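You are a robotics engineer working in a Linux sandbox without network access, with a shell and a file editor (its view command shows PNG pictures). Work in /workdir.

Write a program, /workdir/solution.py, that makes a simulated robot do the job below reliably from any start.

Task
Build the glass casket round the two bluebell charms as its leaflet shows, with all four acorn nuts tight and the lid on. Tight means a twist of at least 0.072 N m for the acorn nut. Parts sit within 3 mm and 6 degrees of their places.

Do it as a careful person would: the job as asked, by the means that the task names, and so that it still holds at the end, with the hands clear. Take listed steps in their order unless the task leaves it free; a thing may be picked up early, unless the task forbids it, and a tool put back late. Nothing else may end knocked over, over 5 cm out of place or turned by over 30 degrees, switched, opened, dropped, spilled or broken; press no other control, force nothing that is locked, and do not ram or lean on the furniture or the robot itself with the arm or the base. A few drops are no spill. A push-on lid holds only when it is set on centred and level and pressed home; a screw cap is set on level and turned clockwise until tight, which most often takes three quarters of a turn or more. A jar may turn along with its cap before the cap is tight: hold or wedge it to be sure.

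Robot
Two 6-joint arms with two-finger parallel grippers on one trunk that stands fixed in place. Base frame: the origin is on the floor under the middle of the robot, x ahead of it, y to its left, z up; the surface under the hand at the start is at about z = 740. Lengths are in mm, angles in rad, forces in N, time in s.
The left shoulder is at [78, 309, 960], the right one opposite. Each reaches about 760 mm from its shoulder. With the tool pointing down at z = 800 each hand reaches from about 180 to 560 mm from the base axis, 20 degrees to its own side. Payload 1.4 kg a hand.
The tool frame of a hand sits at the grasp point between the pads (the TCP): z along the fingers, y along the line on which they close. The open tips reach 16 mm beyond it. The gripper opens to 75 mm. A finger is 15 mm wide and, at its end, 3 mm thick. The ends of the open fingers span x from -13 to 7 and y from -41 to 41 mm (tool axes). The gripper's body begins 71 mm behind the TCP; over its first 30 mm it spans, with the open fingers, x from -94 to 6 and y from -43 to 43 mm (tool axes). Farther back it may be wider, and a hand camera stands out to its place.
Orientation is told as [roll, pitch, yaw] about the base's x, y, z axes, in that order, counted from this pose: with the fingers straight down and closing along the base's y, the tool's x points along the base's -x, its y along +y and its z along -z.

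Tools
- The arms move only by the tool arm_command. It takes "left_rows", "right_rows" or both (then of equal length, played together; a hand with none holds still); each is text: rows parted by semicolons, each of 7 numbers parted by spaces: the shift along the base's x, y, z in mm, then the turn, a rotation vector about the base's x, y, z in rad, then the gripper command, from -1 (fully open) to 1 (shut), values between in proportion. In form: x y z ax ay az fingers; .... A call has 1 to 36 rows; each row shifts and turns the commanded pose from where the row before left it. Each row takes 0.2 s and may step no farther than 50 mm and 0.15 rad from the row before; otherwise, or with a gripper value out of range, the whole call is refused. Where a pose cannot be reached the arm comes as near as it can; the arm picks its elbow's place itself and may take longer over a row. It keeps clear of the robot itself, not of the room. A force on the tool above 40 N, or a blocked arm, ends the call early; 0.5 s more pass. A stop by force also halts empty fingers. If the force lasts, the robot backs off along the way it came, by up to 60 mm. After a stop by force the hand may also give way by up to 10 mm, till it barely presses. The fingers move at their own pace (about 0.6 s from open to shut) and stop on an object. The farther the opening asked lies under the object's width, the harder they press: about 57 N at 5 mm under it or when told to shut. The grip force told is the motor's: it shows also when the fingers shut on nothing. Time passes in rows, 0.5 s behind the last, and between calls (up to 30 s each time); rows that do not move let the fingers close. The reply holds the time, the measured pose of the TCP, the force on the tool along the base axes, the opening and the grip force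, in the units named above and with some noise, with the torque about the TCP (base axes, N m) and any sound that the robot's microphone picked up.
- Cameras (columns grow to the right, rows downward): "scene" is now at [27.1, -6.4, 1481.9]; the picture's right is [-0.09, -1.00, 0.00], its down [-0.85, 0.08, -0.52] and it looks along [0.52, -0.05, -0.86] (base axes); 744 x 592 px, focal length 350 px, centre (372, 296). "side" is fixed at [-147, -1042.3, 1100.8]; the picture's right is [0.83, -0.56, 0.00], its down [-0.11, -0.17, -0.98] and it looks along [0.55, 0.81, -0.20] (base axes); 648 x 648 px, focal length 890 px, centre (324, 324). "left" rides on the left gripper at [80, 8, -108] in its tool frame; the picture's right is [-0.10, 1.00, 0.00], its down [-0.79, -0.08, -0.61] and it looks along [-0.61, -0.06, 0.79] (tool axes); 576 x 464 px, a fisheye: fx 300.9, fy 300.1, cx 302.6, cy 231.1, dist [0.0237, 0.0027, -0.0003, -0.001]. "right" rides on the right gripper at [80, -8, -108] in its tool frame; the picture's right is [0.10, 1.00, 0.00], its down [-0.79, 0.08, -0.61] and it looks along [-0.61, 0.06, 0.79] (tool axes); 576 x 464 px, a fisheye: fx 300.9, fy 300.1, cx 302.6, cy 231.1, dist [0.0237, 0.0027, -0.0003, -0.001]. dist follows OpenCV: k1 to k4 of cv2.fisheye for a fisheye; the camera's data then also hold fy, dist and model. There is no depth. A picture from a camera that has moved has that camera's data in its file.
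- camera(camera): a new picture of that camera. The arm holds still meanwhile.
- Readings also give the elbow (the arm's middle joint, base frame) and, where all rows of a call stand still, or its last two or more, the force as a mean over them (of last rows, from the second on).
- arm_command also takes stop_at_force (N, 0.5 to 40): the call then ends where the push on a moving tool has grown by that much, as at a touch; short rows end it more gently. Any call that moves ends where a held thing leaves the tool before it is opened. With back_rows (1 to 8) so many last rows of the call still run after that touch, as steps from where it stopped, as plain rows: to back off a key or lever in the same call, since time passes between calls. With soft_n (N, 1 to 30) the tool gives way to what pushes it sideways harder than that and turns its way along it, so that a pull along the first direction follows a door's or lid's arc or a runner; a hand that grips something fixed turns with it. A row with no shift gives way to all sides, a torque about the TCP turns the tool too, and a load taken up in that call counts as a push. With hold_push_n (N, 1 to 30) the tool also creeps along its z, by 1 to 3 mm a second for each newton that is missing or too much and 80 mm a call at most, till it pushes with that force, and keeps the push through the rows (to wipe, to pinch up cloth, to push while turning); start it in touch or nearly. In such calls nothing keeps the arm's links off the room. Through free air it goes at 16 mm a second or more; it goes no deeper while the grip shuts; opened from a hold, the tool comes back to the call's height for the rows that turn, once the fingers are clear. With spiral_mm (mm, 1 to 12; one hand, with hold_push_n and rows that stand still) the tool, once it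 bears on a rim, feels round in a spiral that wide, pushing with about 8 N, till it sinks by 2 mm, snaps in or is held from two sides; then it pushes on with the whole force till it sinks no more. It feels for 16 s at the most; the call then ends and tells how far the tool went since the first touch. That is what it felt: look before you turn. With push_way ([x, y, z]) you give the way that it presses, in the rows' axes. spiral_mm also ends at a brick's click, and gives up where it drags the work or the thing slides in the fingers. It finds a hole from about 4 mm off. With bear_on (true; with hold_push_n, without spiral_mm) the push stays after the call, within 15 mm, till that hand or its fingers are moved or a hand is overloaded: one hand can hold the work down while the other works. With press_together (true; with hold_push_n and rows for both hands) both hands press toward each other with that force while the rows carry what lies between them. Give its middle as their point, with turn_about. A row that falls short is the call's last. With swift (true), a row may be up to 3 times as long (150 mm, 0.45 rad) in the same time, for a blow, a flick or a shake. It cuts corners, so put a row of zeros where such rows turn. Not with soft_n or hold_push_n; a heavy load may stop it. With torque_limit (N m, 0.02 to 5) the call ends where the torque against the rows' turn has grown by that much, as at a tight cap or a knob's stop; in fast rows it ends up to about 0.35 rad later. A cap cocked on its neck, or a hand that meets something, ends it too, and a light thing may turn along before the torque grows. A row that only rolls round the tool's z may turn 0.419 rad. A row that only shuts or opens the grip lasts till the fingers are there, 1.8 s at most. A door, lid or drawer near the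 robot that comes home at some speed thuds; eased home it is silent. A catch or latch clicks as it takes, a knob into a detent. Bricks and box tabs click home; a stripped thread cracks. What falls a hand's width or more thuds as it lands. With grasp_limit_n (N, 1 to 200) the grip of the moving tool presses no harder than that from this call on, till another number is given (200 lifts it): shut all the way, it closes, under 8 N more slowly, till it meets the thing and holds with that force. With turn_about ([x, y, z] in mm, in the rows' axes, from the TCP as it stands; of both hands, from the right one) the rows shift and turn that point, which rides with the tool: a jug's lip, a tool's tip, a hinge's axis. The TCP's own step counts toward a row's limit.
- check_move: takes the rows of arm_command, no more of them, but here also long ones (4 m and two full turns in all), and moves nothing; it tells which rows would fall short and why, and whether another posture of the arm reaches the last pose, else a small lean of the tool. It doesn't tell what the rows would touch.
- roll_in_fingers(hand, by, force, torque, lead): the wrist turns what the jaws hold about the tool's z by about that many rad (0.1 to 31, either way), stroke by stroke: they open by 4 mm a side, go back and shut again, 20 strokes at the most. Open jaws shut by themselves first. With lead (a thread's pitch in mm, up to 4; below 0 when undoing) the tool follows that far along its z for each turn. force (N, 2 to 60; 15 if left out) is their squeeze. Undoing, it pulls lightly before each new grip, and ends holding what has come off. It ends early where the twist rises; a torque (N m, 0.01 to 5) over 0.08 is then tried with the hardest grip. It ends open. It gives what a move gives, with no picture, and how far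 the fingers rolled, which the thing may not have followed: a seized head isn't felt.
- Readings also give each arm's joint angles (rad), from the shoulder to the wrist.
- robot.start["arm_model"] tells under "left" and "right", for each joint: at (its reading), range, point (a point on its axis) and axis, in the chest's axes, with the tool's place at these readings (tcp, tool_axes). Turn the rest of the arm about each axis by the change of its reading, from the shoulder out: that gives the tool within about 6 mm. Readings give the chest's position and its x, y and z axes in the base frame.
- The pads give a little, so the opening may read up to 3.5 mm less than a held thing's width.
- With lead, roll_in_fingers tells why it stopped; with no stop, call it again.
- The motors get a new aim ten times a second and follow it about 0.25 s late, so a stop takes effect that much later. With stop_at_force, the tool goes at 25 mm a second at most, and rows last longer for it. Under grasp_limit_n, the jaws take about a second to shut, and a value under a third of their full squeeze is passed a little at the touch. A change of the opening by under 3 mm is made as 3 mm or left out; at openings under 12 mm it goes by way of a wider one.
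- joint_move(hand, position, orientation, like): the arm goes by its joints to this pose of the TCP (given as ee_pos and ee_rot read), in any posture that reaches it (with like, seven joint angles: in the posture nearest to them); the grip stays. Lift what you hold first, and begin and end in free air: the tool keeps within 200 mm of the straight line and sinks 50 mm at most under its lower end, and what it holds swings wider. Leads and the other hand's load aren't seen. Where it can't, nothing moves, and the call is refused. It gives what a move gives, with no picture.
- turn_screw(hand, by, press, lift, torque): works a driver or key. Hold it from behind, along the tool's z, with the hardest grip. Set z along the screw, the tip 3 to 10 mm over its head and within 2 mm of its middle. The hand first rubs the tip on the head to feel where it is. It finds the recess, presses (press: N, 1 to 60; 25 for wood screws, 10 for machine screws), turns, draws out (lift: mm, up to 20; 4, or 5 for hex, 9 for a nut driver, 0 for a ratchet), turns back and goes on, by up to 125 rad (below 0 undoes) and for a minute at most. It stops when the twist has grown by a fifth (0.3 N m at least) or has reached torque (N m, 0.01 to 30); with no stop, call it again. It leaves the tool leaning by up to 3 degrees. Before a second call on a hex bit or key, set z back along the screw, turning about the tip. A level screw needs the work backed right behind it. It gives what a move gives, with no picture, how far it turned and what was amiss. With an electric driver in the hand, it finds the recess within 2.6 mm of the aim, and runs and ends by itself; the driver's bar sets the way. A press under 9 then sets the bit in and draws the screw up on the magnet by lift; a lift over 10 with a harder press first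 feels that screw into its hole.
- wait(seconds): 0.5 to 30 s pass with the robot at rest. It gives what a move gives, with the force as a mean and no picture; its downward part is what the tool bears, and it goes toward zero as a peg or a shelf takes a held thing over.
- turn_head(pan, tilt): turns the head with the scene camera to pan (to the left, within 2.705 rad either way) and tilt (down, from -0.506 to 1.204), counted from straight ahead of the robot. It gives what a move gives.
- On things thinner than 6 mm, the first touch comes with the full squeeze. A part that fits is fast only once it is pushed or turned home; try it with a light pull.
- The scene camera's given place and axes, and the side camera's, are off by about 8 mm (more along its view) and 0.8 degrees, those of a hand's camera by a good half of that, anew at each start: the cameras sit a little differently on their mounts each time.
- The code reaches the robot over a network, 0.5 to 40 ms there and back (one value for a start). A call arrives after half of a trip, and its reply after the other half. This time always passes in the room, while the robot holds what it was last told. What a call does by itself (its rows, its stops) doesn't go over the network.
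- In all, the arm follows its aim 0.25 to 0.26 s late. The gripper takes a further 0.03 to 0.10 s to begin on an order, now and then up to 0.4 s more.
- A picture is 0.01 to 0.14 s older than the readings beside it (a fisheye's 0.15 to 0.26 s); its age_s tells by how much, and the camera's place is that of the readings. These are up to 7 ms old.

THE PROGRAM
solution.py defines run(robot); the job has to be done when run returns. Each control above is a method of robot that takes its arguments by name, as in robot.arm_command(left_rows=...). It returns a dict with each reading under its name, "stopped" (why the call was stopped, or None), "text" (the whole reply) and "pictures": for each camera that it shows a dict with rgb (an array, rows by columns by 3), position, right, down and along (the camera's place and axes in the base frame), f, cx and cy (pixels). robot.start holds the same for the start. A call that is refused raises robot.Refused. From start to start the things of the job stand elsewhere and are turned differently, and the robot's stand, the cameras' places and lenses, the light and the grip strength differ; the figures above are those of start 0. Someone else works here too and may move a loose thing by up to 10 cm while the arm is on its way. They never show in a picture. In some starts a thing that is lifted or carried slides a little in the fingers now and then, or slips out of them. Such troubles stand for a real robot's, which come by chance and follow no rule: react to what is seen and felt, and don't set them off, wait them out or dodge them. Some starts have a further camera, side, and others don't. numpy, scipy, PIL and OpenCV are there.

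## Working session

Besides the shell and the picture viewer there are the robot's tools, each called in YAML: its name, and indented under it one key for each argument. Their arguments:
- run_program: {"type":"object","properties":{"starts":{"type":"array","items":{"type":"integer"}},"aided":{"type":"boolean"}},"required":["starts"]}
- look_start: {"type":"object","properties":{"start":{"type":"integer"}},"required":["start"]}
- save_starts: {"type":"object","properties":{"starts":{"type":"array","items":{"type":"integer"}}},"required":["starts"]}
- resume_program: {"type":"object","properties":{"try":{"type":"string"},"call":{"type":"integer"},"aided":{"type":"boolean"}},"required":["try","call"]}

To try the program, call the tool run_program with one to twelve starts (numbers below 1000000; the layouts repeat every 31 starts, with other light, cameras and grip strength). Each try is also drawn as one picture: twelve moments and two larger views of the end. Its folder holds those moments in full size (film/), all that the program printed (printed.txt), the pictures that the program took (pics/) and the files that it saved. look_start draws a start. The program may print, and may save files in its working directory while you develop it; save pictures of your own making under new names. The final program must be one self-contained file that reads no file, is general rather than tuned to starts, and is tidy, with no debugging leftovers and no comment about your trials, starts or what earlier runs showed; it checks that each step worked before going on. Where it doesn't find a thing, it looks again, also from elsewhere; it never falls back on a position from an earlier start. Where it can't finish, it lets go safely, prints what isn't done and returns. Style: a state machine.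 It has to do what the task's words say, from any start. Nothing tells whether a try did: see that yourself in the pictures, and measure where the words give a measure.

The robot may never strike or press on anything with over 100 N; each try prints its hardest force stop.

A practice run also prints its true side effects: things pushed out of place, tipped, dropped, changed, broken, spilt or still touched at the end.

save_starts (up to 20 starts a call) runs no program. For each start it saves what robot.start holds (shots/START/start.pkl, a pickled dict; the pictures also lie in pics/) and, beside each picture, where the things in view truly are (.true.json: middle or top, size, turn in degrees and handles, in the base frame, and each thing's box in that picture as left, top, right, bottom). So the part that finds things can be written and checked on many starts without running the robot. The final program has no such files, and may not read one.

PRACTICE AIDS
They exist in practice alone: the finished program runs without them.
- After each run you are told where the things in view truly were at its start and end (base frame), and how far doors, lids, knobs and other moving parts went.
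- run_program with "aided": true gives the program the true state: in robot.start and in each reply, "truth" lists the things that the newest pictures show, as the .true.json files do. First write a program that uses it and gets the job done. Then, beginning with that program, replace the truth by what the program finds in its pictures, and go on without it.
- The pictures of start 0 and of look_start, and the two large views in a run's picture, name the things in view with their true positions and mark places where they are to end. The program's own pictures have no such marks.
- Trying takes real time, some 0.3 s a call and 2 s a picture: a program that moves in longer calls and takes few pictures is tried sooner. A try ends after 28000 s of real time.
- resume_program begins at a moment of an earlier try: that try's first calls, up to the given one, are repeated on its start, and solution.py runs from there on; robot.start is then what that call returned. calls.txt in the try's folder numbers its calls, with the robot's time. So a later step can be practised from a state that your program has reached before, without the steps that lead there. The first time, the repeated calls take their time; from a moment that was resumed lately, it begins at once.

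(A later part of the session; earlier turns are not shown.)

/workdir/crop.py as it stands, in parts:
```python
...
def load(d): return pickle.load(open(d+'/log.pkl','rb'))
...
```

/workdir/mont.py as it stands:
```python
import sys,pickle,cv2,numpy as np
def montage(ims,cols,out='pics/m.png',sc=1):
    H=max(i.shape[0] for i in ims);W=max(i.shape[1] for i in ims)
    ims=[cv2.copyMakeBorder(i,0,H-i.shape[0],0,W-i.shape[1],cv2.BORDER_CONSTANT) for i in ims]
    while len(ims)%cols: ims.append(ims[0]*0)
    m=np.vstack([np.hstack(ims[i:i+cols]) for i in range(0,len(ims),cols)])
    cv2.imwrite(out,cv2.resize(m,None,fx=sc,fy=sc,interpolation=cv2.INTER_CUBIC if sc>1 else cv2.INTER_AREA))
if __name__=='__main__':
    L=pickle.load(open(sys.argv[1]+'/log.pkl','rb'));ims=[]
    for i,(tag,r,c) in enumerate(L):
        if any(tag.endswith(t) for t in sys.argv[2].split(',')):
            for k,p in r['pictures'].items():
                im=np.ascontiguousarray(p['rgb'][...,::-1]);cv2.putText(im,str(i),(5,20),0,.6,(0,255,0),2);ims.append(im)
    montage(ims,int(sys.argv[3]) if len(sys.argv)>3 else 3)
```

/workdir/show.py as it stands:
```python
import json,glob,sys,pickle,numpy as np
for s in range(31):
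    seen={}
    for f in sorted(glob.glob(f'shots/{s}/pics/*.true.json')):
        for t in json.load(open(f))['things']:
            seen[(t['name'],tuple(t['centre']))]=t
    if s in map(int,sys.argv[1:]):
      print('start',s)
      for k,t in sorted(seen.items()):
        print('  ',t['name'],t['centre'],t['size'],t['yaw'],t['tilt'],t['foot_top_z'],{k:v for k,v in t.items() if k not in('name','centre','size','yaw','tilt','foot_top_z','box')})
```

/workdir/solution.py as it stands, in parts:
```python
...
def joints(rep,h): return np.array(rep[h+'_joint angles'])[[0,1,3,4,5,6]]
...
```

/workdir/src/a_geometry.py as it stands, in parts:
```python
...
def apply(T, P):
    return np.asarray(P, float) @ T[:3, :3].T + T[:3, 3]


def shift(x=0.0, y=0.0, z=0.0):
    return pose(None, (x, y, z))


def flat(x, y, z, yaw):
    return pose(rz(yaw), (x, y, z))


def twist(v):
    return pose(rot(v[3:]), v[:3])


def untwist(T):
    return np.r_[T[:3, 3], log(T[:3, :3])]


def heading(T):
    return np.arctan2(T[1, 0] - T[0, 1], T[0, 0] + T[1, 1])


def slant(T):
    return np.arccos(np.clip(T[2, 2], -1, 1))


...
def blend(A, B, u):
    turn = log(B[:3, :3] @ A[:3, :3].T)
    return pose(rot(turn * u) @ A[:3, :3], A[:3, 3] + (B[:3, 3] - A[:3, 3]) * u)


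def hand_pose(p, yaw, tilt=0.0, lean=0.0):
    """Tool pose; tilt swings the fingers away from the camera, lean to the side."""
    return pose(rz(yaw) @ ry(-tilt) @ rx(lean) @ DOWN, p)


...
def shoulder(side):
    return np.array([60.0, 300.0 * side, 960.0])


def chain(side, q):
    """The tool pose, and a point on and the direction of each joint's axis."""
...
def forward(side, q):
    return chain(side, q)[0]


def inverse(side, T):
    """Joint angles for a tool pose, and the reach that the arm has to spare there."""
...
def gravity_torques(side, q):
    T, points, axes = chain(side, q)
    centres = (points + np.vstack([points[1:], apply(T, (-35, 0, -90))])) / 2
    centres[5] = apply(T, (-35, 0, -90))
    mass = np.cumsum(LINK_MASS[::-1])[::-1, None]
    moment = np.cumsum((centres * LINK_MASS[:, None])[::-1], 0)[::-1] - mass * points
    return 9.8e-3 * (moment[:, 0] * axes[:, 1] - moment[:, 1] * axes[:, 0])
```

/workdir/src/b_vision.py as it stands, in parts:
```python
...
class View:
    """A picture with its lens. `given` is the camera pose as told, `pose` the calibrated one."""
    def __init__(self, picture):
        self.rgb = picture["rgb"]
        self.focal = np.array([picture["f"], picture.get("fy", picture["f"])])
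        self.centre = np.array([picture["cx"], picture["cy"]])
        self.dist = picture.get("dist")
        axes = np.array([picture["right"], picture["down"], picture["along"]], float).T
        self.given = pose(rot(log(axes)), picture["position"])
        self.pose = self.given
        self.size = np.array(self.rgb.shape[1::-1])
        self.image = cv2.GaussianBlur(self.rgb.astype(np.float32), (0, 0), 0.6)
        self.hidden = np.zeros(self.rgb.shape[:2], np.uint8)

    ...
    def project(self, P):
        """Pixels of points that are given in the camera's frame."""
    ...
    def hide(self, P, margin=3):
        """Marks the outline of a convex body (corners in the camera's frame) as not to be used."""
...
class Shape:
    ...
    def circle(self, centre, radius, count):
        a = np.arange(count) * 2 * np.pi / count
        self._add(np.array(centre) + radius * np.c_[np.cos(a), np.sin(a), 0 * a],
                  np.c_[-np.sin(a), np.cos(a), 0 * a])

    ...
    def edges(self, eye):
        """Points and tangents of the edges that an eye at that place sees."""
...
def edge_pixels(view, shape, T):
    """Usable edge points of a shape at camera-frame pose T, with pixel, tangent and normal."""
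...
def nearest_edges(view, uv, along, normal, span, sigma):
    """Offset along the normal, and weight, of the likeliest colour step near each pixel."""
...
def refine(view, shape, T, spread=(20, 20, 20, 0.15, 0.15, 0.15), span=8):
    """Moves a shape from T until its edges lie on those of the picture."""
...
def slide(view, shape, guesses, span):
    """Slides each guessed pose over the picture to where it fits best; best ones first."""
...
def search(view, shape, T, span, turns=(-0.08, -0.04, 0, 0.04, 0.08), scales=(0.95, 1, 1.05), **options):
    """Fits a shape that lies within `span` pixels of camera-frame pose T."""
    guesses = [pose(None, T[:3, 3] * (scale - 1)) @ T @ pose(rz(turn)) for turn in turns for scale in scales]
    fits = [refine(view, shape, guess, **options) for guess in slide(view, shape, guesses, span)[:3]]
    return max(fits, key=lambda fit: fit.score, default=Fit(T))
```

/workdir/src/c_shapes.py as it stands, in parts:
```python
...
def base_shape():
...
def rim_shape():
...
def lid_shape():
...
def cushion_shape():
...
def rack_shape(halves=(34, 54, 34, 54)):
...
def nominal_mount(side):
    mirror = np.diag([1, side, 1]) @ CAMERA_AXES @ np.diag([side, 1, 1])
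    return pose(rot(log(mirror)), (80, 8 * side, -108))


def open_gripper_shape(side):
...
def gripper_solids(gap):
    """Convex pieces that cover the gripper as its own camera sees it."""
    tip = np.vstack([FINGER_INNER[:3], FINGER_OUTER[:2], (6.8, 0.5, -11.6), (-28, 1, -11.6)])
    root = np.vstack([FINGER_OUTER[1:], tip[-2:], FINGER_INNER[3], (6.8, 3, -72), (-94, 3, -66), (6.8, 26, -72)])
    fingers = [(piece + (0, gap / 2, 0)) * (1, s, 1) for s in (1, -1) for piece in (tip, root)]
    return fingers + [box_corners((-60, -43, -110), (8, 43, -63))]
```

```bash
cd /workdir && cat > src/d_arm.py <<'E'


# ---------------------------------------------------------------- one arm

# Joint zeros, give under gravity, play (shoulder turn, two wrist joints), and the tool's seat.
ERROR_SPREAD = np.r_[np.r_[[2.5] * 6, 0.15, 0.15, 0.6, 0.6, 0.1, 0.1, 0.1] * DEG, [0.8] * 3, [0.25 * DEG] * 3]
ERROR_GUESS = np.r_[np.r_[[0] * 6, 0.08, 0.08, 0.1, 0.1, -0.15, 0, 0] * DEG, [0] * 6]
PLAY = 0.15 * DEG


def error_basis(side, q, slack):
    """Matrix that turns the error parameters into link angles minus motor angles."""
    torque = gravity_torques(side, q)
    basis = np.c_[np.eye(6), np.diag(torque - (0, 10, 4.8, 0, 0, 0))[:, 1:5], np.zeros((6, 3))]
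    basis[0, 10] = slack
    basis[3, 11], basis[4, 12] = np.tanh(torque[3:5] / 0.04)
    return basis


class Arm:
    """Moves a hand to true poses. `aim` is the commanded pose in the motors' own reckoning."""

    def __init__(self, rig, name):
        self.rig, self.name, self.side = rig, name, 1 if name == "left" else -1
        self.errors = ERROR_GUESS.copy()
        self.mount = nominal_mount(self.side)
        self.q, self.slack, self.grip, self.load = None, 0.0, -1.0, None
        self.note(rig.robot.start)
        self.aim, self.aim_known = self.reading, False

    def note(self, reply):
        roll, pitch, yaw = reply[self.name + "_ee_rot"]
        self.reading = pose(rz(yaw) @ ry(pitch) @ rx(roll) @ DOWN, reply[self.name + "_ee_pos"])
        q = inverse(self.side, self.reading)[0]
        if self.q is not None:
            self.slack = np.clip(self.slack + (q[0] - self.q[0]) / PLAY, -1, 1)
        self.q, self.gap = q, reply[self.name + "_finger_gap"]
        self.force = np.array(reply[self.name + "_force"])

    def links(self, q, slack=0.0):
        return q + error_basis(self.side, q, slack) @ self.errors[:-6]

    def true(self, q, slack=0.0):
        return forward(self.side, self.links(q, slack)) @ twist(self.errors[-6:])

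    @property
    def pose(self):
        return self.true(self.q, self.slack)

    def motors(self, T):
        links = inverse(self.side, T @ inv(twist(self.errors[-6:])))[0]
        q = links - self.errors[:6]
        return q + links - self.links(q)

    def spare(self, T):
        """Reach to spare at a pose, in mm; it is negative, too, near the end of a joint's range."""
        links, reach = inverse(self.side, T)
        q = links - self.errors[:6]
        room = min((q - JOINT_LOW).min(), (JOINT_HIGH - q).min()) - 0.06
        extension = norm(FOREARM) * np.cos(q[2] - np.arctan2(FOREARM[2], FOREARM[0]))
        motor_reach = UPPER_ARM + norm(FOREARM) - np.sqrt(UPPER_ARM ** 2 + FOREARM @ FOREARM + 2 * UPPER_ARM * extension)
        return min(reach, motor_reach, 1000 * room)

    def azimuth(self, p):
        d = np.asarray(p)[:2] - shoulder(self.side)[:2]
        return np.arctan2(d[1], d[0])

    def distance(self, p):
        return norm(np.asarray(p)[:2] - shoulder(self.side)[:2])

    def rows(self, aims, hold):
        rows = []
        for aim in aims:
            step = np.r_[aim[:3, 3] - self.aim[:3, 3], log(aim[:3, :3] @ self.aim[:3, :3].T)]
            rows.append(" ".join("%.5f" % v for v in (*step, self.grip)))
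            self.aim = aim
        return rows + ["0 0 0 0 0 0 %.5f" % self.grip] * hold

    def send(self, aims, hold=2, **options):
        """Plays a row for each aim. Returns why the robot stopped early, or None."""
        rows = self.rows(aims, hold)
        for i in range(0, len(rows), 36):
            reply = self.rig.call("arm_command", **{self.name + "_rows": ";".join(rows[i:i + 36])}, **options)
            if reply["stopped"]:
                break
        if reply["stopped"] or set(options) & {"hold_push_n", "soft_n"}:
            self.lose_aim()
        return reply["stopped"]

    def lose_aim(self):
        self.aim, self.aim_known = self.reading, False

    def regain_aim(self):
        """In free air, sets the commanded pose to a known one."""
        if self.aim_known:
            return
        R = self.reading[:3, :3] @ DOWN
        angles = [np.arctan2(R[2, 1], R[2, 2]), -np.arcsin(R[2, 0]), np.arctan2(R[1, 0], R[0, 0])]
        aim = self.reading
        try:
            self.rig.call("joint_move", hand=self.name, position=aim[:3, 3].tolist(),
                          orientation=[float(a) for a in angles], like=np.insert(self.q, 2, 0).tolist())
            self.aim, self.aim_known = aim, True
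        except self.rig.robot.Refused:
            self.lose_aim()

    def swing(self, goals, pace=36.0, hold=2):
        """Goes through the poses by the joints."""
        aims, q0 = [], inverse(self.side, self.aim)[0]
        for goal in goals:
            q1 = self.motors(goal)
            way = [forward(self.side, q0 + (q1 - q0) * u) for u in np.linspace(0, 1, 7)]
            steps = np.array([untwist(inv(a) @ b) for a, b in zip(way, way[1:])]) * 6
            length = max(norm(steps[:, :3], axis=1).max(), norm(steps[:, 3:], axis=1).max() * 290)
            aims += [forward(self.side, q0 + (q1 - q0) * u) for u in eased(length, pace)]
            q0 = q1
        stopped = self.send(aims, hold)
        lag = untwist(inv(self.aim) @ self.reading)
        if norm(lag[:3]) > 11 or norm(lag[3:]) > 2.5 * DEG:
            self.lose_aim()
        return stopped

    def glide(self, goal, pace=12.0, hold=2, start=None, **options):
        """Moves the aim along a straight line by as much as lies between `start` (the hand) and the goal."""
        start = self.pose if start is None else start
        step = untwist(inv(start) @ goal)
        first, aims = forward(self.side, self.motors(start)), []
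        for u in eased(max(norm(step[:3]), norm(step[3:]) * 200), pace):
            there = forward(self.side, self.motors(blend(start, goal, u)))
            aims.append(pose(there[:3, :3] @ first[:3, :3].T @ self.aim[:3, :3],
                             self.aim[:3, 3] + there[:3, 3] - first[:3, 3]))
        return self.send(aims, hold, **options)

    def nudge(self, move, **options):
        return self.glide(shift(*move) @ self.pose, **options)

    def settle(self, goal, within=(1.0, 1.0, 2.0), turn=0.6 * DEG, tries=6, axes=np.eye(3)):
        """Corrects the hand's place until it is within the bounds along the given axes."""
        for _ in range(tries):
            now = self.pose
            miss = (goal[:3, 3] - now[:3, 3]) @ axes
            if (abs(miss) < within).all() and norm(log(goal[:3, :3] @ now[:3, :3].T)) < turn:
                return True
            miss *= abs(miss) > 0.5 * np.array(within)
            if self.glide(pose(goal[:3, :3], now[:3, 3] + axes @ miss), hold=1):
                break
        return False

    def open_to(self, gap):
        self.grip = float(np.clip(1 - gap / 37.5, -1, 1))
        self.send([], hold=2)

    def shut(self, force):
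        self.grip = 1.0
        self.send([], hold=2, grasp_limit_n=force)
        return self.gap

    def look(self):
        view = View(self.rig.robot.camera(camera=self.name)["pictures"][self.name])
        view.arm, view.q, view.slack, view.gap = self, self.q, self.slack, self.gap
        view.pose = self.pose @ self.mount
        for solid in gripper_solids(self.gap):
            view.hide(apply(inv(self.mount), solid))
        return view

    def find_mount(self, views):
        """Finds the camera's true seat from the open fingers in its pictures."""
        shape, nominal = open_gripper_shape(self.side), inv(nominal_mount(self.side))
        spread = (6, 6, 6, 0.01, 0.01, 0.01)
        bare = [View(view.picture) for view in views]
        guesses = [shift(z=z) @ nominal for z in range(-15, 16, 3)]
        fits = [refine(view, shape, guess, spread) for view in bare[:3] for guess in slide(view, shape, guesses, 20)[:3]]
        best = max(fits, key=lambda fit: fit.score).T
        fits = [refine(view, shape, best, spread, span=3) for view in bare]
        fits = [fit for fit in fits if fit.score > 0.8 * max(f.score for f in fits)]
        self.mount = inv(best @ twist(np.median([untwist(inv(best) @ fit.T) for fit in fits], 0)))
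        return np.median([fit.score for fit in fits])


def eased(length, pace):
    """Fractions of a way, in steps no longer than `pace`, with a gentle start and end."""
    count = int(np.ceil(length / pace + 1e-9))
    if count < 3:
        return np.arange(1, count + 1) / count
    steps = np.r_[0.4, np.ones(count), 0.6, 0.25]
    return np.cumsum(steps) / steps.sum()


# ---------------------------------------------------------------- both arms and their calibration

class Rig:
    """The robot. Sightings of parts that rest on the table tell how far its arms are from their readings."""

    def __init__(self, robot):
        self.robot = robot
        self.arms = [Arm(self, "left"), Arm(self, "right")]
        self.left, self.right = self.arms
        self.anchors, self.sightings = [], []
        self.covariance = np.diag(np.tile(ERROR_SPREAD, 2) ** 2)

    def call(self, control, **arguments):
        self.reply = getattr(self.robot, control)(**arguments)
        for arm in self.arms:
            arm.note(self.reply)
        return self.reply

    def other(self, arm):
        return self.arms[arm is self.left]

    def _misfit(self, arm, q, slack, seen, anchor):
        """Where a part was seen relative to its anchor, and how that changes with the parameters."""
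        n = len(ERROR_SPREAD)
        basis = error_basis(arm.side, q, slack)
        end, points, axes = chain(arm.side, q + basis @ arm.errors[:-6])
        tool = end @ twist(arm.errors[-6:])
        T, W = tool @ arm.mount @ seen, flat(*self.anchors[anchor])
        p, R = T[:3, 3], tool[:3, :3]
        J, i, k = np.zeros((6, 2 * n + 3 * len(self.anchors))), n * self.arms.index(arm), 2 * n + 3 * anchor
        J[:, i:i + n - 6] = np.c_[np.cross(axes, p - points), axes].T @ basis
        J[:3, i + n - 6:i + n - 3] = J[3:, i + n - 3:i + n] = R
        J[:3, i + n - 3:i + n] = np.cross(R.T, p - tool[:3, 3]).T
        J[0, k] = J[1, k + 1] = J[5, k + 2] = -1
        return untwist(inv(W) @ T), np.kron(np.eye(2), W[:3, :3].T) @ J

    def learn(self, view, fit, level, anchor=None):
        """Takes in a sighting of a part lying at that level. Returns its anchor: a new one if it has moved."""
        noise = np.linalg.inv(fit.information + np.diag([0.1] * 3 + [1e3] * 3))
        noise = 3 * noise + np.diag([0.45] * 3 + [0.07 * DEG] * 3) ** 2
        sighting = (view.arm, view.q, view.slack, fit.T)
        if anchor is not None:
            miss, J = self._misfit(*sighting, anchor)
            if miss @ np.linalg.solve(J @ self.covariance @ J.T + noise, miss) > 90:
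                anchor = None
        if anchor is None:
            T = view.pose @ fit.T
            anchor = len(self.anchors)
            self.anchors.append(np.array([T[0, 3], T[1, 3], level, heading(T)]))
        self.sightings.append((*sighting, anchor, np.linalg.inv(noise)))
        self._solve()
        view.pose = view.arm.true(view.q, view.slack) @ view.arm.mount
        return anchor

    def _solve(self):
        n = len(ERROR_SPREAD)
        prior = np.r_[np.tile(ERROR_SPREAD, 2), np.tile([300, 300, 3], len(self.anchors))] ** -2.0
        for _ in range(12):
            H, g = np.diag(prior), np.zeros(len(prior))
            g[:2 * n] = prior[:2 * n] * np.concatenate([arm.errors - ERROR_GUESS for arm in self.arms])
            for *sighting, weight in self.sightings:
                miss, J = self._misfit(*sighting)
                used = np.flatnonzero(J.any(0))
                JW = J[:, used].T @ weight / np.sqrt(1 + miss @ weight @ miss / 12)
                H[np.ix_(used, used)] += JW @ J[:, used]
                g[used] += JW @ miss
            self.covariance = np.linalg.inv(H)
            step = -self.covariance @ g
            for arm, change in zip(self.arms, step[:2 * n].reshape(2, n)):
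                arm.errors += change
            for anchor, change in zip(self.anchors, step[2 * n:].reshape(-1, 3)):
                anchor[[0, 1, 3]] += change
            if -step @ g < 0.3:
                break
E
sed -i 's/        self.rgb = picture\["rgb"\]/        self.picture, self.rgb = picture, picture["rgb"]/' src/b_vision.py
cat > build.py <<'E'
import sys,glob
src=''.join(open(f).read() for f in sorted(glob.glob('/workdir/src/*.py')))
extra=''.join('\n\n'+open('/workdir/dev/'+n+'.py').read() for n in sys.argv[1:])
open('/workdir/solution.py','w').write(src+extra)
compile(src+extra,'solution.py','exec')
E
cat > dev/dbg.py <<'E'
import pickle, time, traceback
np.set_printoptions(precision=2, suppress=True, linewidth=170)
LOG=[]
def say(*a): print('[%d]'%CALLS[0],*[np.round(x,2) if isinstance(x,(float,np.floating)) else x for x in a])
CALLS=[0]
def show(T): return '(%.1f %.1f %.1f yaw %.1f slant %.1f)'%(*T[:3,3],heading(T)/DEG,slant(T)/DEG)
class Spy:
    def __init__(s,r): s.r=r; s.start=r.start; s.Refused=r.Refused; s.truth={}; s.see(r.start)
    def see(s,rep):
        if rep.get('truth'): s.last_truth=rep['truth']
    def __getattr__(s,n):
        def f(**k):
            CALLS[0]+=1
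            rep=getattr(s.r,n)(**k); s.see(rep)
            if rep.get('stopped'): say('STOP',n,rep['stopped'])
            return rep
        return f
_look=Arm.look
def look(self,*a,**k):
    v=_look(self,*a,**k); v.index=CALLS[0]
    LOG.append(dict(index=v.index,arm=self.name,q=v.q,slack=v.slack,gap=v.gap,pose=v.pose,mount=self.mount,errors=self.errors.copy(),lens={k:x for k,x in v.picture.items() if k!='rgb'}))
    return v
Arm.look=look
def dump(): pickle.dump(LOG,open('log.pkl','wb'))
E
cat > dev/x1.py <<'E'
def low(T): return apply(T,[(0,41,16),(0,-41,16),(95,0,-108),(-94,43,-71),(-94,-43,-71)])[:,2].min()
def run(robot):
    robot=Spy(robot);rig=Rig(robot);rng=np.random.default_rng(1)
    for a in rig.arms: a.swing([hand_pose((250,450*a.side,980),.5*a.side)])
    robot.camera(camera='scene');tr={t['name']:t for t in robot.last_truth}
    P={n:flat(*tr[n]['centre'][:2],z,tr[n]['yaw']*DEG) for n,z in(('casket base',740),('casket rim',757.6),('casket lid',740),('velvet cushion',740))}
    c=np.mean([t['centre'] for t in robot.last_truth if t['name'] in('long pane','short pane')],0);P['rack']=flat(*c[:2],740,tr['long pane']['yaw']*DEG)
    S={'casket base':base_shape(),'casket rim':rim_shape(),'casket lid':lid_shape(),'velvet cushion':cushion_shape(),'rack':rack_shape()}
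    A={};data=[]
    for a,names in((rig.left,['casket base','velvet cushion','rack']),(rig.right,['casket base','casket rim','casket lid'])):
        k=0;views=[]
        while k<40:
            t=P[names[k%3]][:3,3]
            T=hand_pose((0,0,0),a.azimuth(t)+rng.uniform(-2,2),rng.uniform(-.5,.8),rng.uniform(-.3,.3))
            T[:3,3]=t-T[:3,:3]@[rng.uniform(-10,40),rng.uniform(-20,20),rng.uniform(70,130)]
            if a.spare(T)<18 or low(T)<830 or T[0,3]>640 or T[0,3]<260: continue
            q0,q1=a.q,a.motors(T)
            if min(low(forward(a.side,q0+(q1-q0)*u)) for u in np.linspace(0,1,9))<825: continue
            a.swing([T]);v=a.look();views.append(v);k+=1
            if k==3: say('mount',a.find_mount(views),untwist(inv(nominal_mount(a.side))@a.mount))
            if k<4: continue
            for n in names:
                G=inv(v.pose)@P[n]
                if len(edge_pixels(v,S[n],G)[0])<.6*len(S[n].edges(inv(G)[:3,3])[0]) or norm(G[:3,3])>280: continue
                t0=time.time();f=search(v,S[n],G,40 if k<8 else 10)
                if f.score<.35: say('bad',n,f.score);continue
                E=untwist(inv(P[n])@v.pose@f.T);old=A.get(n);t1=time.time()
                A[n]=rig.learn(v,f,P[n][2,3],old);P[n]=flat(*rig.anchors[A[n]]);data.append((a.name,v.q,v.slack,f.T,f.information,n,v.index))
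                say(a.name,n[-5:],f.score,E[:3],E[3:]/DEG,A[n],t1-t0,time.time()-t1,'lag',a.reading[:3,3]-a.aim[:3,3])
        say('mount',a.find_mount(views),untwist(inv(nominal_mount(a.side))@a.mount));say(a.errors[:13]/DEG,a.errors[13:16],a.errors[16:]/DEG)
        a.swing([hand_pose((250,450*a.side,980),.5*a.side)])
    for n in P: say(n,show(P[n]))
    pickle.dump((data,{a.name:a.mount for a in rig.arms},P),open('data.pkl','wb'));dump()
E
python3 build.py dbg x1
```

```text
(no output)
```

run_program:
  starts: [3,8,18]
  aided: true

```text
start 3: the simulator could not run this start; take another

start 8: the program ran to its end; ended at 356 s after 165 calls; force stops 0; side effects: none; picture: runs/011_start8/film.png
truly, at the start (base frame, mm): casket base middle [528.0, 63.0, 773.0], turned -81.0 degrees; velvet cushion middle [405.0, 63.0, 746.0], turned 11.0 degrees; bluebell charm middle [640.0, -301.0, 754.0], turned -139.0 degrees; bluebell charm middle [350.0, -378.0, 746.0], turned -158.0 degrees; long pane middle [524.0, 243.0, 771.0], turned -86.0 degrees; short pane middle [476.0, 239.0, 771.0], turned -86.0 degrees; long pane middle [429.0, 236.0, 771.0], turned -86.0 degrees; short pane middle [381.0, 232.0, 771.0], turned -86.0 degrees; casket rim middle [585.0, -155.0, 759.0], turned -90.0 degrees; casket lid middle [459.0, -144.0, 753.0], turned 77.0 degrees; acorn nut middle [617.0, -33.0, 747.0], turned -16.0 degrees; acorn nut middle [344.0, -255.0, 747.0], turned 51.0 degrees; acorn nut middle [345.0, -317.0, 747.0], turned -167.0 degrees; acorn nut middle [707.0, -235.0, 747.0], turned 177.0 degrees; acorn board middle [510.0, -295.0, 744.0], turned -90.0 degrees; fluted bead middle [460.0, -395.0, 752.0], turned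 0.0 degrees
truly, at the end (base frame, mm): casket base middle [528.0, 63.0, 773.0], turned -81.0 degrees; velvet cushion middle [405.0, 63.0, 746.0], turned 11.0 degrees; bluebell charm middle [640.0, -301.0, 754.0], turned -139.0 degrees; bluebell charm middle [350.0, -378.0, 746.0], turned -158.0 degrees; long pane middle [524.0, 243.0, 771.0], turned -86.0 degrees; short pane middle [476.0, 239.0, 771.0], turned -86.0 degrees; long pane middle [429.0, 236.0, 771.0], turned -86.0 degrees; short pane middle [381.0, 232.0, 771.0], turned -86.0 degrees; casket rim middle [585.0, -155.0, 759.0], turned -90.0 degrees; casket lid middle [459.0, -144.0, 753.0], turned 77.0 degrees; acorn nut middle [617.0, -33.0, 747.0], turned -16.0 degrees; acorn nut middle [344.0, -255.0, 747.0], turned 51.0 degrees; acorn nut middle [345.0, -317.0, 747.0], turned -167.0 degrees; acorn nut middle [707.0, -235.0, 747.0], turned 177.0 degrees; faceted bead middle [460.0, -445.0, 758.0], turned 0.0 degrees; glass pearl middle [460.0, -495.0, 755.0], turned 0.0 degrees
4] right  base 0.55 [-1.15  0.38  1.47] [-0.23  0.2   0.11] 3 0.24 0.05 lag [1.64 0.58 3.36]
[136] right t rim 0.57 [ 0.71 -0.52 -1.18] [-0.  -0.  -0.4] 4 0.14 0.06 lag [-2.42  2.87 -3.43]
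[138] right t rim 0.56 [-2.34  1.38 -3.49] [ 0.53  0.13 -0.03] 4 0.12 0.06 lag [-0.42  1.32  1.92]
[138] right t lid 0.75 [0.49 0.26 0.18] [ 0.09 -0.48  0.02] 5 0.06 0.05 lag [-0.42  1.32  1.92]
[140] right  base 0.52 [ 0.11 -0.67  1.64] [-0.38 -0.1  -0.05] 3 0.26 0.05 lag [0.05 1.19 2.47]
[140] right t lid 0.54 [0.34 0.9  0.21] [ 0.25  0.12 -0.17] 5 0.05 0.06 lag [0.05 1.19 2.47]
[142] right t rim 0.6 [ 1.07 -0.07 -2.  ] [-0.19 -0.15 -0.34] 4 0.13 0.06 lag [-3.12  2.11 -3.8 ]
[144] right t rim 0.53 [-0.9   0.21 -1.82] [ 0.17 -0.    0.  ] 4 0.14 0.07 lag [-0.8   0.89  0.52]
[144] right t lid 0.66 [0.27 0.36 0.05] [-0.16  0.01 -0.05] 5 0.06 0.03 lag [-0.8   0.89  0.52]
[146] right  base 0.49 [-0.31 -1.02  1.79] [-0.02  0.29 -0.01] 3 0.23 0.06 lag [0.33 0.21 1.27]
[148] right t rim 0.59 [ 0.21  0.4  -2.32] [-0.15 -0.21 -0.16] 4 0.13 0.06 lag [-1.99  2.52 -4.71]
[150] right t rim 0.6 [-1.3   0.53 -1.69] [0.11 0.44 0.24] 4 0.12 0.06 lag [-0.45  1.34 -2.07]
[150] right t lid 0.74 [0.18 0.22 0.8 ] [-0.08 -0.39  0.03] 5 0.05 0.06 lag [-0.45  1.34 -2.07]
[152] right  base 0.57 [ 0.52 -0.36  1.71] [-0.13  0.28 -0.05] 3 0.29 0.06 lag [-0.17 -0.78  3.38]
[154] right t rim 0.52 [-0.08  0.26 -2.97] [-0.17 -0.04  0.21] 4 0.12 0.06 lag [-0.06  2.31  1.28]
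[156] right t lid 0.58 [ 0.96 -0.93  2.15] [ 0.2  -0.2  -0.05] 5 0.12 0.06 lag [-0.51  1.6  -2.55]
[158] right  base 0.51 [-0.28 -0.3   1.55] [-0.17  0.05  0.07] 3 0.27 0.06 lag [0.98 0.07 2.43]
[160] right t rim 0.55 [-0.49 -0.89 -2.63] [-0.1  -0.35 -0.29] 4 0.12 0.06 lag [-3.58  2.41 -3.85]
[162] right t rim 0.5 [-0.22 -0.8  -2.44] [-0.51 -0.44  0.25] 4 0.12 0.07 lag [-0.43  0.76 -0.1 ]
[162] right t lid 0.65 [-0.61  0.92  0.49] [0.27 0.2  0.16] 5 0.06 0.06 lag [-0.43  0.76 -0.1 ]
[164] right  base 0.51 [-0.15  0.17  2.03] [-0.13  0.15  0.04] 3 0.29 0.07 lag [-1.69 -1.53  1.23]
[164] mount 0.78 [ 1.27  0.48 -1.85 -0.   -0.   -0.  ]
[164] [ 1.97 -0.78  1.3  -1.91  0.11 -1.53  0.13  0.48  0.21 -0.08 -0.17  0.03  0.21] [-0.1   0.64  0.76] [ 0.22 -0.35 -0.06]
[165] casket base (520.0 77.2 740.0 yaw -79.6 slant 0.0)
[165] casket rim (583.1 -138.7 757.6 yaw -88.1 slant 0.0)
[165] casket lid (457.6 -131.8 740.0 yaw 78.9 slant 0.0)
[165] velvet cushion (389.2 62.5 740.0 yaw 11.1 slant 0.0)
[165] rack (437.2 237.6 740.0 yaw -86.0 slant 0.0)

start 18: the program ran to its end; ended at 363 s after 165 calls; force stops 0; side effects: none; picture: runs/011_start18/film.png
truly, at the start (base frame, mm): casket base middle [515.0, 72.0, 773.0], turned 84.0 degrees; velvet cushion middle [338.0, 69.0, 746.0], turned 167.0 degrees; bluebell charm middle [316.0, -429.0, 746.0], turned -140.0 degrees; bluebell charm middle [376.0, -192.0, 746.0], turned 12.0 degrees; long pane middle [547.0, 271.0, 771.0], turned -74.0 degrees; short pane middle [501.0, 258.0, 771.0], turned -74.0 degrees; long pane middle [455.0, 245.0, 771.0], turned -74.0 degrees; short pane middle [408.0, 232.0, 771.0], turned -74.0 degrees; casket rim middle [532.0, -138.0, 759.0], turned -79.0 degrees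; casket lid middle [392.0, -105.0, 753.0], turned -180.0 degrees; acorn nut middle [413.0, 5.0, 747.0], turned -8.0 degrees; acorn nut middle [501.0, -255.0, 755.0], turned -154.0 degrees; acorn nut middle [531.0, -278.0, 755.0], turned 108.0 degrees; faceted bead middle [410.0, -445.0, 758.0], turned 0.0 degrees; glass pearl middle [410.0, -495.0, 755.0], turned 0.0 degrees; fluted bead middle [410.0, -395.0, 752.0], turned 0.0 degrees
truly, at the end (base frame, mm): casket base middle [515.0, 72.0, 773.0], turned 84.0 degrees; velvet cushion middle [338.0, 69.0, 746.0], turned 167.0 degrees; bluebell charm middle [316.0, -429.0, 746.0], turned -140.0 degrees; bluebell charm middle [376.0, -192.0, 746.0], turned 12.0 degrees; long pane middle [547.0, 271.0, 771.0], turned -74.0 degrees; short pane middle [501.0, 258.0, 771.0], turned -74.0 degrees; long pane middle [455.0, 245.0, 771.0], turned -74.0 degrees; short pane middle [408.0, 232.0, 771.0], turned -74.0 degrees; casket rim middle [532.0, -138.0, 759.0], turned -79.0 degrees; casket lid middle [392.0, -105.0, 753.0], turned -180.0 degrees; acorn nut middle [413.0, 5.0, 747.0], turned -8.0 degrees; acorn nut middle [501.0, -255.0, 755.0], turned -154.0 degrees; acorn nut middle [531.0, -278.0, 755.0], turned 108.0 degrees; acorn nut middle [679.0, -256.0, 747.0], turned -155.0 degrees; faceted bead middle [410.0, -445.0, 758.0], turned 0.0 degrees; glass pearl middle [410.0, -495.0, 755.0], turned 0.0 degrees
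ight t rim 0.58 [-0.3  -0.34 -2.34] [-0.09 -0.38 -0.33] 3 0.11 0.07 lag [-1.27  1.01 -3.16]
[132] right t lid 0.59 [-0.48 -0.04  1.27] [-0.02 -0.14  0.05] 4 0.13 0.06 lag [1.92 0.04 0.45]
[134] right  base 0.55 [ 0.14 -0.33  1.82] [ 0.37 -0.11  0.05] 0 0.32 0.06 lag [1.66 0.02 3.86]
[136] right t rim 0.54 [ 0.09 -0.07 -2.52] [-0.27 -0.42 -0.08] 3 0.12 0.05 lag [-0.76  0.84 -3.48]
[138] right t rim 0.67 [-0.68  0.21 -1.07] [0.24 0.34 0.03] 3 0.12 0.05 lag [ 0.09 -1.46 -2.47]
[138] right t lid 0.64 [ 0.33 -0.07  0.94] [-0.47  0.2   0.02] 4 0.05 0.05 lag [ 0.09 -1.46 -2.47]
[140] right  base 0.58 [-0.33 -0.17  0.95] [ 0.27  0.43 -0.01] 0 0.34 0.07 lag [1.55 0.27 1.42]
[140] right t lid 0.62 [-0.15 -0.71 -0.84] [ 0.34 -0.03 -0.15] 4 0.07 0.06 lag [1.55 0.27 1.42]
[142] right t rim 0.55 [-0.12  0.99 -4.1 ] [-0.53 -0.48  0.05] 3 0.13 0.05 lag [-0.71 -0.95 -1.04]
[144] right t lid 0.62 [-0.27 -0.02  1.53] [-0.2   0.27 -0.09] 4 0.11 0.06 lag [-0.97 -0.16 -2.07]
[146] right  base 0.52 [0.2  0.84 2.26] [ 0.28 -0.44  0.02] 0 0.25 0.05 lag [ 1.69 -1.12  1.3 ]
[148] right t rim 0.6 [ 0.7   1.14 -1.11] [-0.22 -0.25 -0.15] 3 0.12 0.06 lag [-1.65  1.53 -4.21]
[150] right t lid 0.66 [0.29 0.38 0.93] [ 0.03 -0.04  0.17] 4 0.12 0.07 lag [0.18 0.71 0.85]
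[152] right  base 0.53 [-0.38  0.98  1.19] [ 0.55 -0.11 -0.03] 0 0.27 0.07 lag [-0.22 -0.13  2.85]
[154] right t rim 0.69 [-0.93  0.24 -2.24] [ 0.09 -0.27 -0.19] 3 0.12 0.06 lag [-1.54  1.35 -4.46]
[154] right t lid 0.67 [ 0.2  -0.79 -0.64] [ 0.23  0.06 -0.1 ] 4 0.05 0.06 lag [-1.54  1.35 -4.46]
[156] right t lid 0.64 [0.2  0.56 0.24] [ 0.46 -0.1   0.  ] 4 0.14 0.03 lag [ 0.24 -0.26 -0.58]
[158] right  base 0.48 [0.4  0.64 0.29] [0.67 0.19 0.09] 0 0.29 0.07 lag [ 1.9  -1.43  0.98]
[160] right t rim 0.61 [-0.53 -0.24 -2.56] [ 0.   -0.16 -0.05] 3 0.13 0.06 lag [-0.93  0.71 -3.92]
[162] right t lid 0.59 [-0.31 -0.22  1.65] [-0.3   0.32 -0.22] 4 0.12 0.06 lag [-0.5   0.03 -2.74]
[164] right  base 0.52 [0.   0.06 2.11] [ 0.15 -0.14 -0.03] 0 0.27 0.07 lag [ 0.05 -0.17  0.68]
[164] mount 0.79 [-1.55 -1.9  -7.34 -0.    0.    0.01]
[164] [ 1.17 -0.7   1.47 -1.    2.47 -1.33  0.13  0.14  0.25 -0.74 -0.12  0.13  0.16] [-0.21  0.26  0.08] [ 0.13 -0.25 -0.03]
[165] casket base (508.8 72.4 740.0 yaw 84.1 slant 0.0)
[165] casket rim (527.1 -137.6 757.6 yaw -78.9 slant 0.0)
[165] casket lid (387.1 -106.3 740.0 yaw -178.9 slant 0.0)
[165] velvet cushion (329.4 67.1 740.0 yaw 166.8 slant 0.0)
[165] rack (468.9 249.4 740.0 yaw -74.5 slant 0.0)
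```

```bash
cd /workdir && python3 show.py 8 | head -24; head -40 runs/011_start8/printed.txt
```

```text
start 8
   acorn board [510.0, -295.0, 744.0] [70.0, 270.0, 8.0] -90.0 0 [740.0, 748.0] {}
   acorn nut [344.0, -255.0, 747.0] [13.0, 13.0, 18.0] 51.0 90 [740.0, 753.0] {}
   acorn nut [345.0, -317.0, 747.0] [13.0, 13.0, 18.0] -167.0 90 [740.0, 753.0] {}
   acorn nut [617.0, -33.0, 747.0] [13.0, 13.0, 18.0] -16.0 90 [740.0, 753.0] {}
   acorn nut [707.0, -235.0, 747.0] [13.0, 13.0, 18.0] 177.0 90 [740.0, 753.0] {}
   bluebell charm [350.0, -378.0, 746.0] [34.0, 52.0, 12.0] -158.0 0 [740.0, 752.0] {}
   bluebell charm [640.0, -301.0, 754.0] [34.0, 52.0, 12.0] -139.0 0 [748.0, 760.0] {}
   casket base [528.0, 63.0, 773.0] [130.0, 90.0, 67.0] -81.0 0 [740.0, 807.0] {}
   casket lid [459.0, -144.0, 753.0] [112.0, 72.0, 26.0] 77.0 0 [740.0, 766.0] {}
   casket rim [585.0, -155.0, 759.0] [128.0, 88.0, 4.0] -90.0 0 [757.0, 761.0] {}
   fluted bead [460.0, -395.0, 752.0] [15.0, 15.0, 9.0] 0.0 0 [748.0, 757.0] {}
   long pane [429.0, 236.0, 771.0] [108.0, 3.0, 46.0] -86.0 0 [748.0, 793.0] {}
   long pane [524.0, 243.0, 771.0] [108.0, 3.0, 46.0] -86.0 0 [748.0, 793.0] {}
   short pane [381.0, 232.0, 771.0] [68.0, 3.0, 46.0] -86.0 0 [748.0, 793.0] {}
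   short pane [476.0, 239.0, 771.0] [68.0, 3.0, 46.0] -86.0 0 [748.0, 793.0] {}
   velvet cushion [405.0, 63.0, 746.0] [98.0, 58.0, 12.0] 11.0 0 [740.0, 752.0] {}
[9] mount 0.69 [-0.37 -2.46 -7.72  0.    0.01  0.01]
[11] left  base 0.46 [8.36 4.72 7.43] [ 2.12 -1.44  0.23] 0 0.3 0.01 lag [2.5  0.48 2.31]
[11] left shion 0.4 [-8.73  0.08 -4.79] [5.37 1.62 0.94] 1 0.07 0.0 lag [2.5  0.48 2.31]
[13] left shion 0.41 [0.95 0.12 0.86] [-0.47 -0.83  0.57] 1 0.14 0.0 lag [ 0.45  0.33 -1.59]
[15] left rack 0.38 [ -1.27 -10.53   0.53] [-0.21  0.34  0.54] 2 0.29 0.0 lag [-0.73 -2.17  0.23]
[17] left  base 0.46 [ 1.25 -2.49  1.49] [-0.12  0.15  0.15] 0 0.26 0.01 lag [-0.72 -0.06  1.9 ]
[19] left shion 0.44 [-1.1   0.08 -0.7 ] [ 0.19 -0.61 -0.41] 1 0.12 0.01 lag [-0.13  0.86 -1.22]
[21] left rack 0.44 [-0.05 -1.63 -2.61] [ 0.15  0.72 -1.06] 2 0.27 0.01 lag [ 1.64 -0.79  1.85]
[23] left  base 0.44 [-2.35 -3.49  3.11] [ 0.28 -0.18  0.13] 0 0.23 0.01 lag [-1.24  2.39 -2.76]
[25] left shion 0.47 [-4.67  1.22 -1.13] [-0.33 -0.3  -0.36] 1 0.12 0.01 lag [ 1.87 -1.85 -2.16]
[27] left rack 0.4 [-1.17 -1.25 -0.81] [0.62 0.03 0.07] 2 0.26 0.01 lag [-0.02 -0.77 -2.47]
[29] left  base 0.43 [1.04 1.43 1.44] [-0.18  0.15  0.33] 0 0.24 0.01 lag [ 0.2  -0.21  3.18]
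[29] left shion 0.42 [ 0.6  -1.32 -2.84] [-1.31 -0.4   0.21] 1 0.03 0.01 lag [ 0.2  -0.21  3.18]
[31] left shion 0.46 [ 0.4  -0.32  0.02] [-0.51  0.34 -0.19] 1 0.13 0.01 lag [ 0.67  1.13 -1.78]
[33] left rack 0.41 [-0.75 -0.36 -1.56] [0.31 0.78 0.1 ] 2 0.25 0.01 lag [-0.37 -0.57 -2.4 ]
[35] left  base 0.43 [ 0.97 -3.2   2.71] [-0.19 -0.32 -0.05] 0 0.28 0.01 lag [-0.68  1.61  2.95]
[35] left shion 0.54 [-2.01 -1.02 -1.76] [ 0.56 -0.07  0.46] 1 0.04 0.01 lag [-0.68  1.61  2.95]
[37] left  base 0.44 [-0.47  1.52  3.77] [-0.13 -0.4   0.07] 0 0.26 0.01 lag [-0.41 -1.33 -2.64]
[37] left shion 0.46 [ 0.78  1.   -0.67] [0.1  0.32 0.08] 1 0.04 0.01 lag [-0.41 -1.33 -2.64]
[39] left rack 0.4 [-2.82  0.76 -2.38] [0.16 0.52 0.28] 2 0.25 0.02 lag [-0.05 -2.39  2.32]
[41] left  base 0.46 [-0.05 -2.11  2.35] [-0.24 -0.2  -0.35] 0 0.27 0.01 lag [-1.19  0.96 -0.94]
[41] left shion 0.44 [-2.09  0.35 -3.31] [ 0.52 -0.9   0.24] 1 0.04 0.02 lag [-1.19  0.96 -0.94]
[43] left  base 0.45 [-0.83  1.1   3.92] [-0.33 -0.37  0.09] 0 0.27 0.02 lag [ 1.4   0.89 -0.03]
[43] left shion 0.46 [ 1.14  0.44 -0.66] [0.04 0.4  0.09] 1 0.05 0.01 lag [ 1.4   0.89 -0.03]
[45] left rack 0.38 [-2.18  0.64 -0.85] [0.29 0.39 0.39] 2 0.29 0.02 lag [-0.18 -2.35 -0.45]
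[47] left  base 0.48 [0.23 0.74 2.05] [-0.25  0.29 -0.26] 0 0.23 0.02 lag [2.13 0.91 1.76]
[47] left rack 0.48 [ 0.49  1.85 -1.44] [-0.32 -0.2   0.15] 2 0.16 0.02 lag [2.13 0.91 1.76]
[49] left shion 0.4 [ 0.73 -2.68  1.75] [-1.84  0.21  0.08] 1 0.13 0.02 lag [ 0.59  0.76 -2.19]
[51] left shion 0.49 [-1.33  1.11 -3.02] [ 1.2  -0.41  0.01] 1 0.11 0.03 lag [ 0.04 -0.85  1.32]
[51] left rack 0.41 [ 0.05 -1.01 -2.21] [-0.09  0.02  0.05] 2 0.16 0.02 lag [ 0.04 -0.85  1.32]
[53] left  base 0.43 [ 0.67 -2.2   0.76] [-0.91  0.43 -0.02] 0 0.28 0.02 lag [-0.19  2.78 -1.86]
[53] left shion 0.46 [-0.1 -0.5 -1.2] [-2.63  0.26  0.06] 1 0.04 0.01 lag [-0.19  2.78 -1.86]
[55] left shion 0.45 [ 1.27 -0.41  0.84] [-0.59  0.25 -0.43] 1 0.12 0.02 lag [ 0.92  0.22 -1.21]
[57] left rack 0.41 [ 1.42  0.07 -0.72] [-0.2  -0.4  -0.06] 2 0.26 0.02 lag [ 0.03 -2.85 -0.59]
[59] left  base 0.46 [ 1.18 -0.55  1.25] [-0.19 -0.07 -0.07] 0 0.28 0.03 lag [0.49 2.24 1.16]
[61] left shion 0.4 [-0.54 -0.57 -0.35] [ 0.33  0.34 -0.14] 1 0.13 0.02 lag [ 0.86  0.51 -1.13]
[63] left rack 0.42 [-0.58 -0.15 -2.5 ] [-0.1   0.6   0.18] 2 0.27 0.03 lag [ 0.63 -0.85 -0.74]
[65] left  base 0.45 [ 0.46 -1.05  1.15] [-0.33 -0.08 -0.11] 0 0.25 0.02 lag [-1.53 -0.35  3.67]
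[67] left shion 0.5 [-0.19 -0.46 -0.36] [-0.27  0.05  0.04] 1 0.12 0.01 lag [ 1.09 -0.91 -0.83]
[69] left shion 0.51 [-0.46 -0.17 -2.4 ] [ 0.24 -0.09 -0.13] 1 0.12 0.03 lag [-0.33 -2.11  0.8 ]
```

```bash
cd /workdir && cat > lib.py <<'E'
import glob,pickle,json,sys,os,time
for f in sorted(glob.glob('/workdir/src/*.py')): exec(compile(open(f).read(),f,'exec'))
np.set_printoptions(precision=2,suppress=True,linewidth=170)
from mont import montage
def show(T): return '(%.1f %.1f %.1f yaw %.1f slant %.1f)'%(*T[:3,3],heading(T)/DEG,slant(T)/DEG)
_logs={}
def logof(run):
    if run not in _logs: _logs[run]={e['index']:e for e in pickle.load(open(f'/workdir/runs/{run}/log.pkl','rb'))}
    return _logs[run]
def getview(run,i):
    e=logof(run)[i];f=glob.glob(f'/workdir/runs/{run}/pics/{i:03d}_*.png')[0]
    v=View({**e['lens'],'rgb':np.ascontiguousarray(cv2.imread(f)[...,::-1])});v.pose=e['pose'];v.e=e
    if 'mount' in e:
        v.gap=e['gap']
        for s in gripper_solids(e['gap']): v.hide(apply(inv(e['mount']),s))
    return v
def zoom(v,box,s,gain=1.3):
    x0,y0,x1,y1=box
    a=cv2.warpAffine(np.ascontiguousarray(v.rgb[...,::-1]),np.array([[1/s,0,x0],[0,1/s,y0]]),(int((x1-x0)*s),int((y1-y0)*s)),flags=cv2.INTER_CUBIC|cv2.WARP_INVERSE_MAP)
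    return (255*(a/255.)**(1/gain)).astype(np.uint8)
def dots(a,uv,box,s,col,r=1):
    for u in np.reshape(uv,(-1,2)): cv2.circle(a,tuple(np.round((u-box[:2])*s*8).astype(int)),int(8*r),col,-1,cv2.LINE_AA,3)
def draw(v,shape,T,s=None,box=None,gain=1.3,W=750):
    P,uv,t,n=edge_pixels(v,shape,T);off,st=nearest_edges(v,uv,t,n,2,1)
    box=np.array((*(uv.min(0)-10),*(uv.max(0)+10)) if box is None else box,float)
    s=s or W/max(box[2]-box[0],(box[3]-box[1])*1.3)
    a=zoom(v,box,s,gain);ok=(abs(off)<.7)&(st>0);dots(a,uv[ok],box,s,(0,255,0));dots(a,uv[~ok],box,s,(0,0,255));return a
E
cat > an5.py <<'E'
from lib import *
from scipy.optimize import least_squares
for run in sys.argv[1:]:
  data,mounts,P=pickle.load(open(f'runs/{run}/data.pkl','rb'));names=list(P);n=len(ERROR_SPREAD)
  def res(x,raw=False):
    o=[]
    for h,q,sl,T,I,nm,i in data:
        s=1 if h=='left' else -1;e=x[:n] if s>0 else x[n:2*n];a=x[2*n+5*names.index(nm):][:5];T=T.copy();T[:3,3]*=1+a[4]
        W=P[nm]@flat(*a[:4]);r=untwist(inv(W)@forward(s,q+error_basis(s,q,sl)@e[:-6])@twist(e[-6:])@mounts[h]@T)
        C=3*np.linalg.inv(I+np.diag([.1]*3+[1e3]*3))+np.diag([.45]*3+[.07*DEG]*3)**2
        o.append(r if raw else np.linalg.solve(np.linalg.cholesky(C),r))
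    return np.array(o) if raw else np.r_[np.ravel(o),(x-x0)/sp]
  x0=np.r_[ERROR_GUESS,ERROR_GUESS,np.zeros(25)];sp=np.r_[ERROR_SPREAD,ERROR_SPREAD,np.tile([30,30,3,.1,.02],5)]
  s=least_squares(res,x0,x_scale=sp,loss='soft_l1',f_scale=2,max_nfev=25);x=s.x;r=res(x,True)
  sd=np.sqrt(np.diag(np.linalg.inv(s.jac.T@s.jac)))
  for k in(0,n): print(x[k:k+13]/DEG,x[k+13:k+16],x[k+16:k+19]/DEG)
  for j,nm in enumerate(names):
    a=x[2*n+5*j:][:5];d=sd[2*n+5*j:][:5];m=[d_[5]==nm for d_ in data]
    print(nm,show(P[nm]@flat(*a[:4])),'dz %.2f(%.2f) scale%% %.2f(%.2f)'%(a[2],d[2],a[4]*100,d[4]*100),'rms',np.sqrt((r[m]**2).mean(0))/[1,1,1,DEG,DEG,DEG])
E
time python3 an5.py 011_start8 011_start18
```

```text
[-2.22 -0.57  1.01  2.23 -0.79 -1.29  0.05 -0.05  0.3   0.27 -0.14  0.12  0.07] [-0.03 -0.26 -0.65] [ 0.1  -0.13  0.03]
[ 1.78 -0.57  0.56 -1.35  0.11 -1.58  0.05  0.04  0.24 -0.11 -0.16  0.06  0.18] [-0.04  0.43 -0.43] [ 0.13 -0.2  -0.05]
casket base (522.6 76.8 745.3 yaw -79.6 slant 0.0) dz 5.27(1.07) scale% 0.50(0.17) rms [0.31 0.36 0.68 0.3  0.3  0.11]
casket rim (584.9 -140.1 757.6 yaw -88.2 slant 0.0) dz 0.01(1.09) scale% 0.18(0.19) rms [0.59 0.48 0.62 0.21 0.29 0.19]
casket lid (458.5 -133.1 741.9 yaw 78.7 slant 0.0) dz 1.91(1.10) scale% 0.44(0.18) rms [0.43 0.44 0.71 0.25 0.17 0.09]
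velvet cushion (398.8 73.0 742.3 yaw 12.8 slant 0.0) dz 2.34(1.07) scale% -0.01(0.18) rms [0.58 0.63 1.27 1.46 2.21 0.25]
rack (440.7 250.6 739.9 yaw -84.1 slant 0.0) dz -0.11(1.10) scale% 0.72(0.19) rms [0.38 0.53 0.45 0.29 0.4  0.1 ]
[-0.95 -0.14  0.55  0.86 -1.42  0.46  0.06 -0.22  0.61  0.04 -0.15  0.07  0.09] [-0.25 -0.16 -1.17] [ 0.03 -0.06  0.01]
[ 1.07 -0.49  0.72 -0.58  2.46 -1.4   0.06 -0.12  0.36 -0.45 -0.12  0.13  0.12] [ 0.2   0.21 -0.55] [ 0.11 -0.17 -0.03]
casket base (511.1 72.9 743.8 yaw 84.1 slant 0.0) dz 3.82(1.06) scale% 0.48(0.18) rms [0.39 0.44 0.65 0.32 0.31 0.07]
casket rim (529.3 -137.8 756.3 yaw -78.9 slant 0.0) dz -1.26(1.08) scale% 0.36(0.19) rms [0.47 0.27 0.64 0.19 0.31 0.16]
casket lid (388.4 -106.5 740.7 yaw -179.0 slant 0.0) dz 0.67(1.06) scale% 0.54(0.16) rms [0.32 0.47 0.47 0.27 0.14 0.15]
velvet cushion (332.9 68.8 740.9 yaw 167.3 slant 0.0) dz 0.92(1.05) scale% 0.28(0.21) rms [0.54 0.43 0.7  0.9  0.45 0.23]
rack (471.6 253.5 739.1 yaw -74.0 slant 0.0) dz -0.86(1.11) scale% 0.43(0.23) rms [0.22 0.3  0.39 0.16 0.37 0.11]
real	0m29.372s
user	0m32.350s
sys	0m0.064s
```

```bash
cd /workdir && cat > t.py <<'E'
from lib import *
run='011_start18'
data,mounts,P=pickle.load(open(f'runs/{run}/data.pkl','rb'))
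D=[d for d in data if d[5]=='casket base']
el=lambda d:inv(d[3])[2,3]/norm(d[3][:3,3])
D.sort(key=el);ims=[]
for d in D[:2]:
    v=getview(run,d[6]);print(inv(d[3])[:3,3]);sh=base_shape()
    uv=edge_pixels(v,sh,d[3])[1];box=np.array([*(uv.min(0)-15),*(uv.max(0)+15)]);s=760/(box[2]-box[0])
    a=zoom(v,box,s,1.6)
    for z,c in((0,(0,0,255)),(-4,(255,0,0)),(8,(0,255,0))): dots(a,v.project(apply(d[3],[(x*65,y*45,z) for x,y in CORNERS])),box,s,c,2)
    for z,c in((67,(0,0,255)),(63,(255,0,0)),(55,(0,255,0))): dots(a,v.project(apply(d[3],[(*p,z) for p in STUDS])),box,s,c,1.5)
    ims.append(a)
montage(ims,2)
E
python3 t.py
```

```text
Traceback (most recent call last):
  File "/workdir/t.py", line 8, in <module>
    v=getview(run,d[6]);print(inv(d[3])[:3,3]);sh=base_shape()
  File "/workdir/lib.py", line 11, in getview
    e=logof(run)[i];f=glob.glob(f'/workdir/runs/{run}/pics/{i:03d}_*.png')[0]
                      ~~~~~~~~~~~~~~~~~~~~~~~~~~~~~~~~~~~~~~~~~~~~~~~~~~~~^^^
IndexError: list index out of range
```

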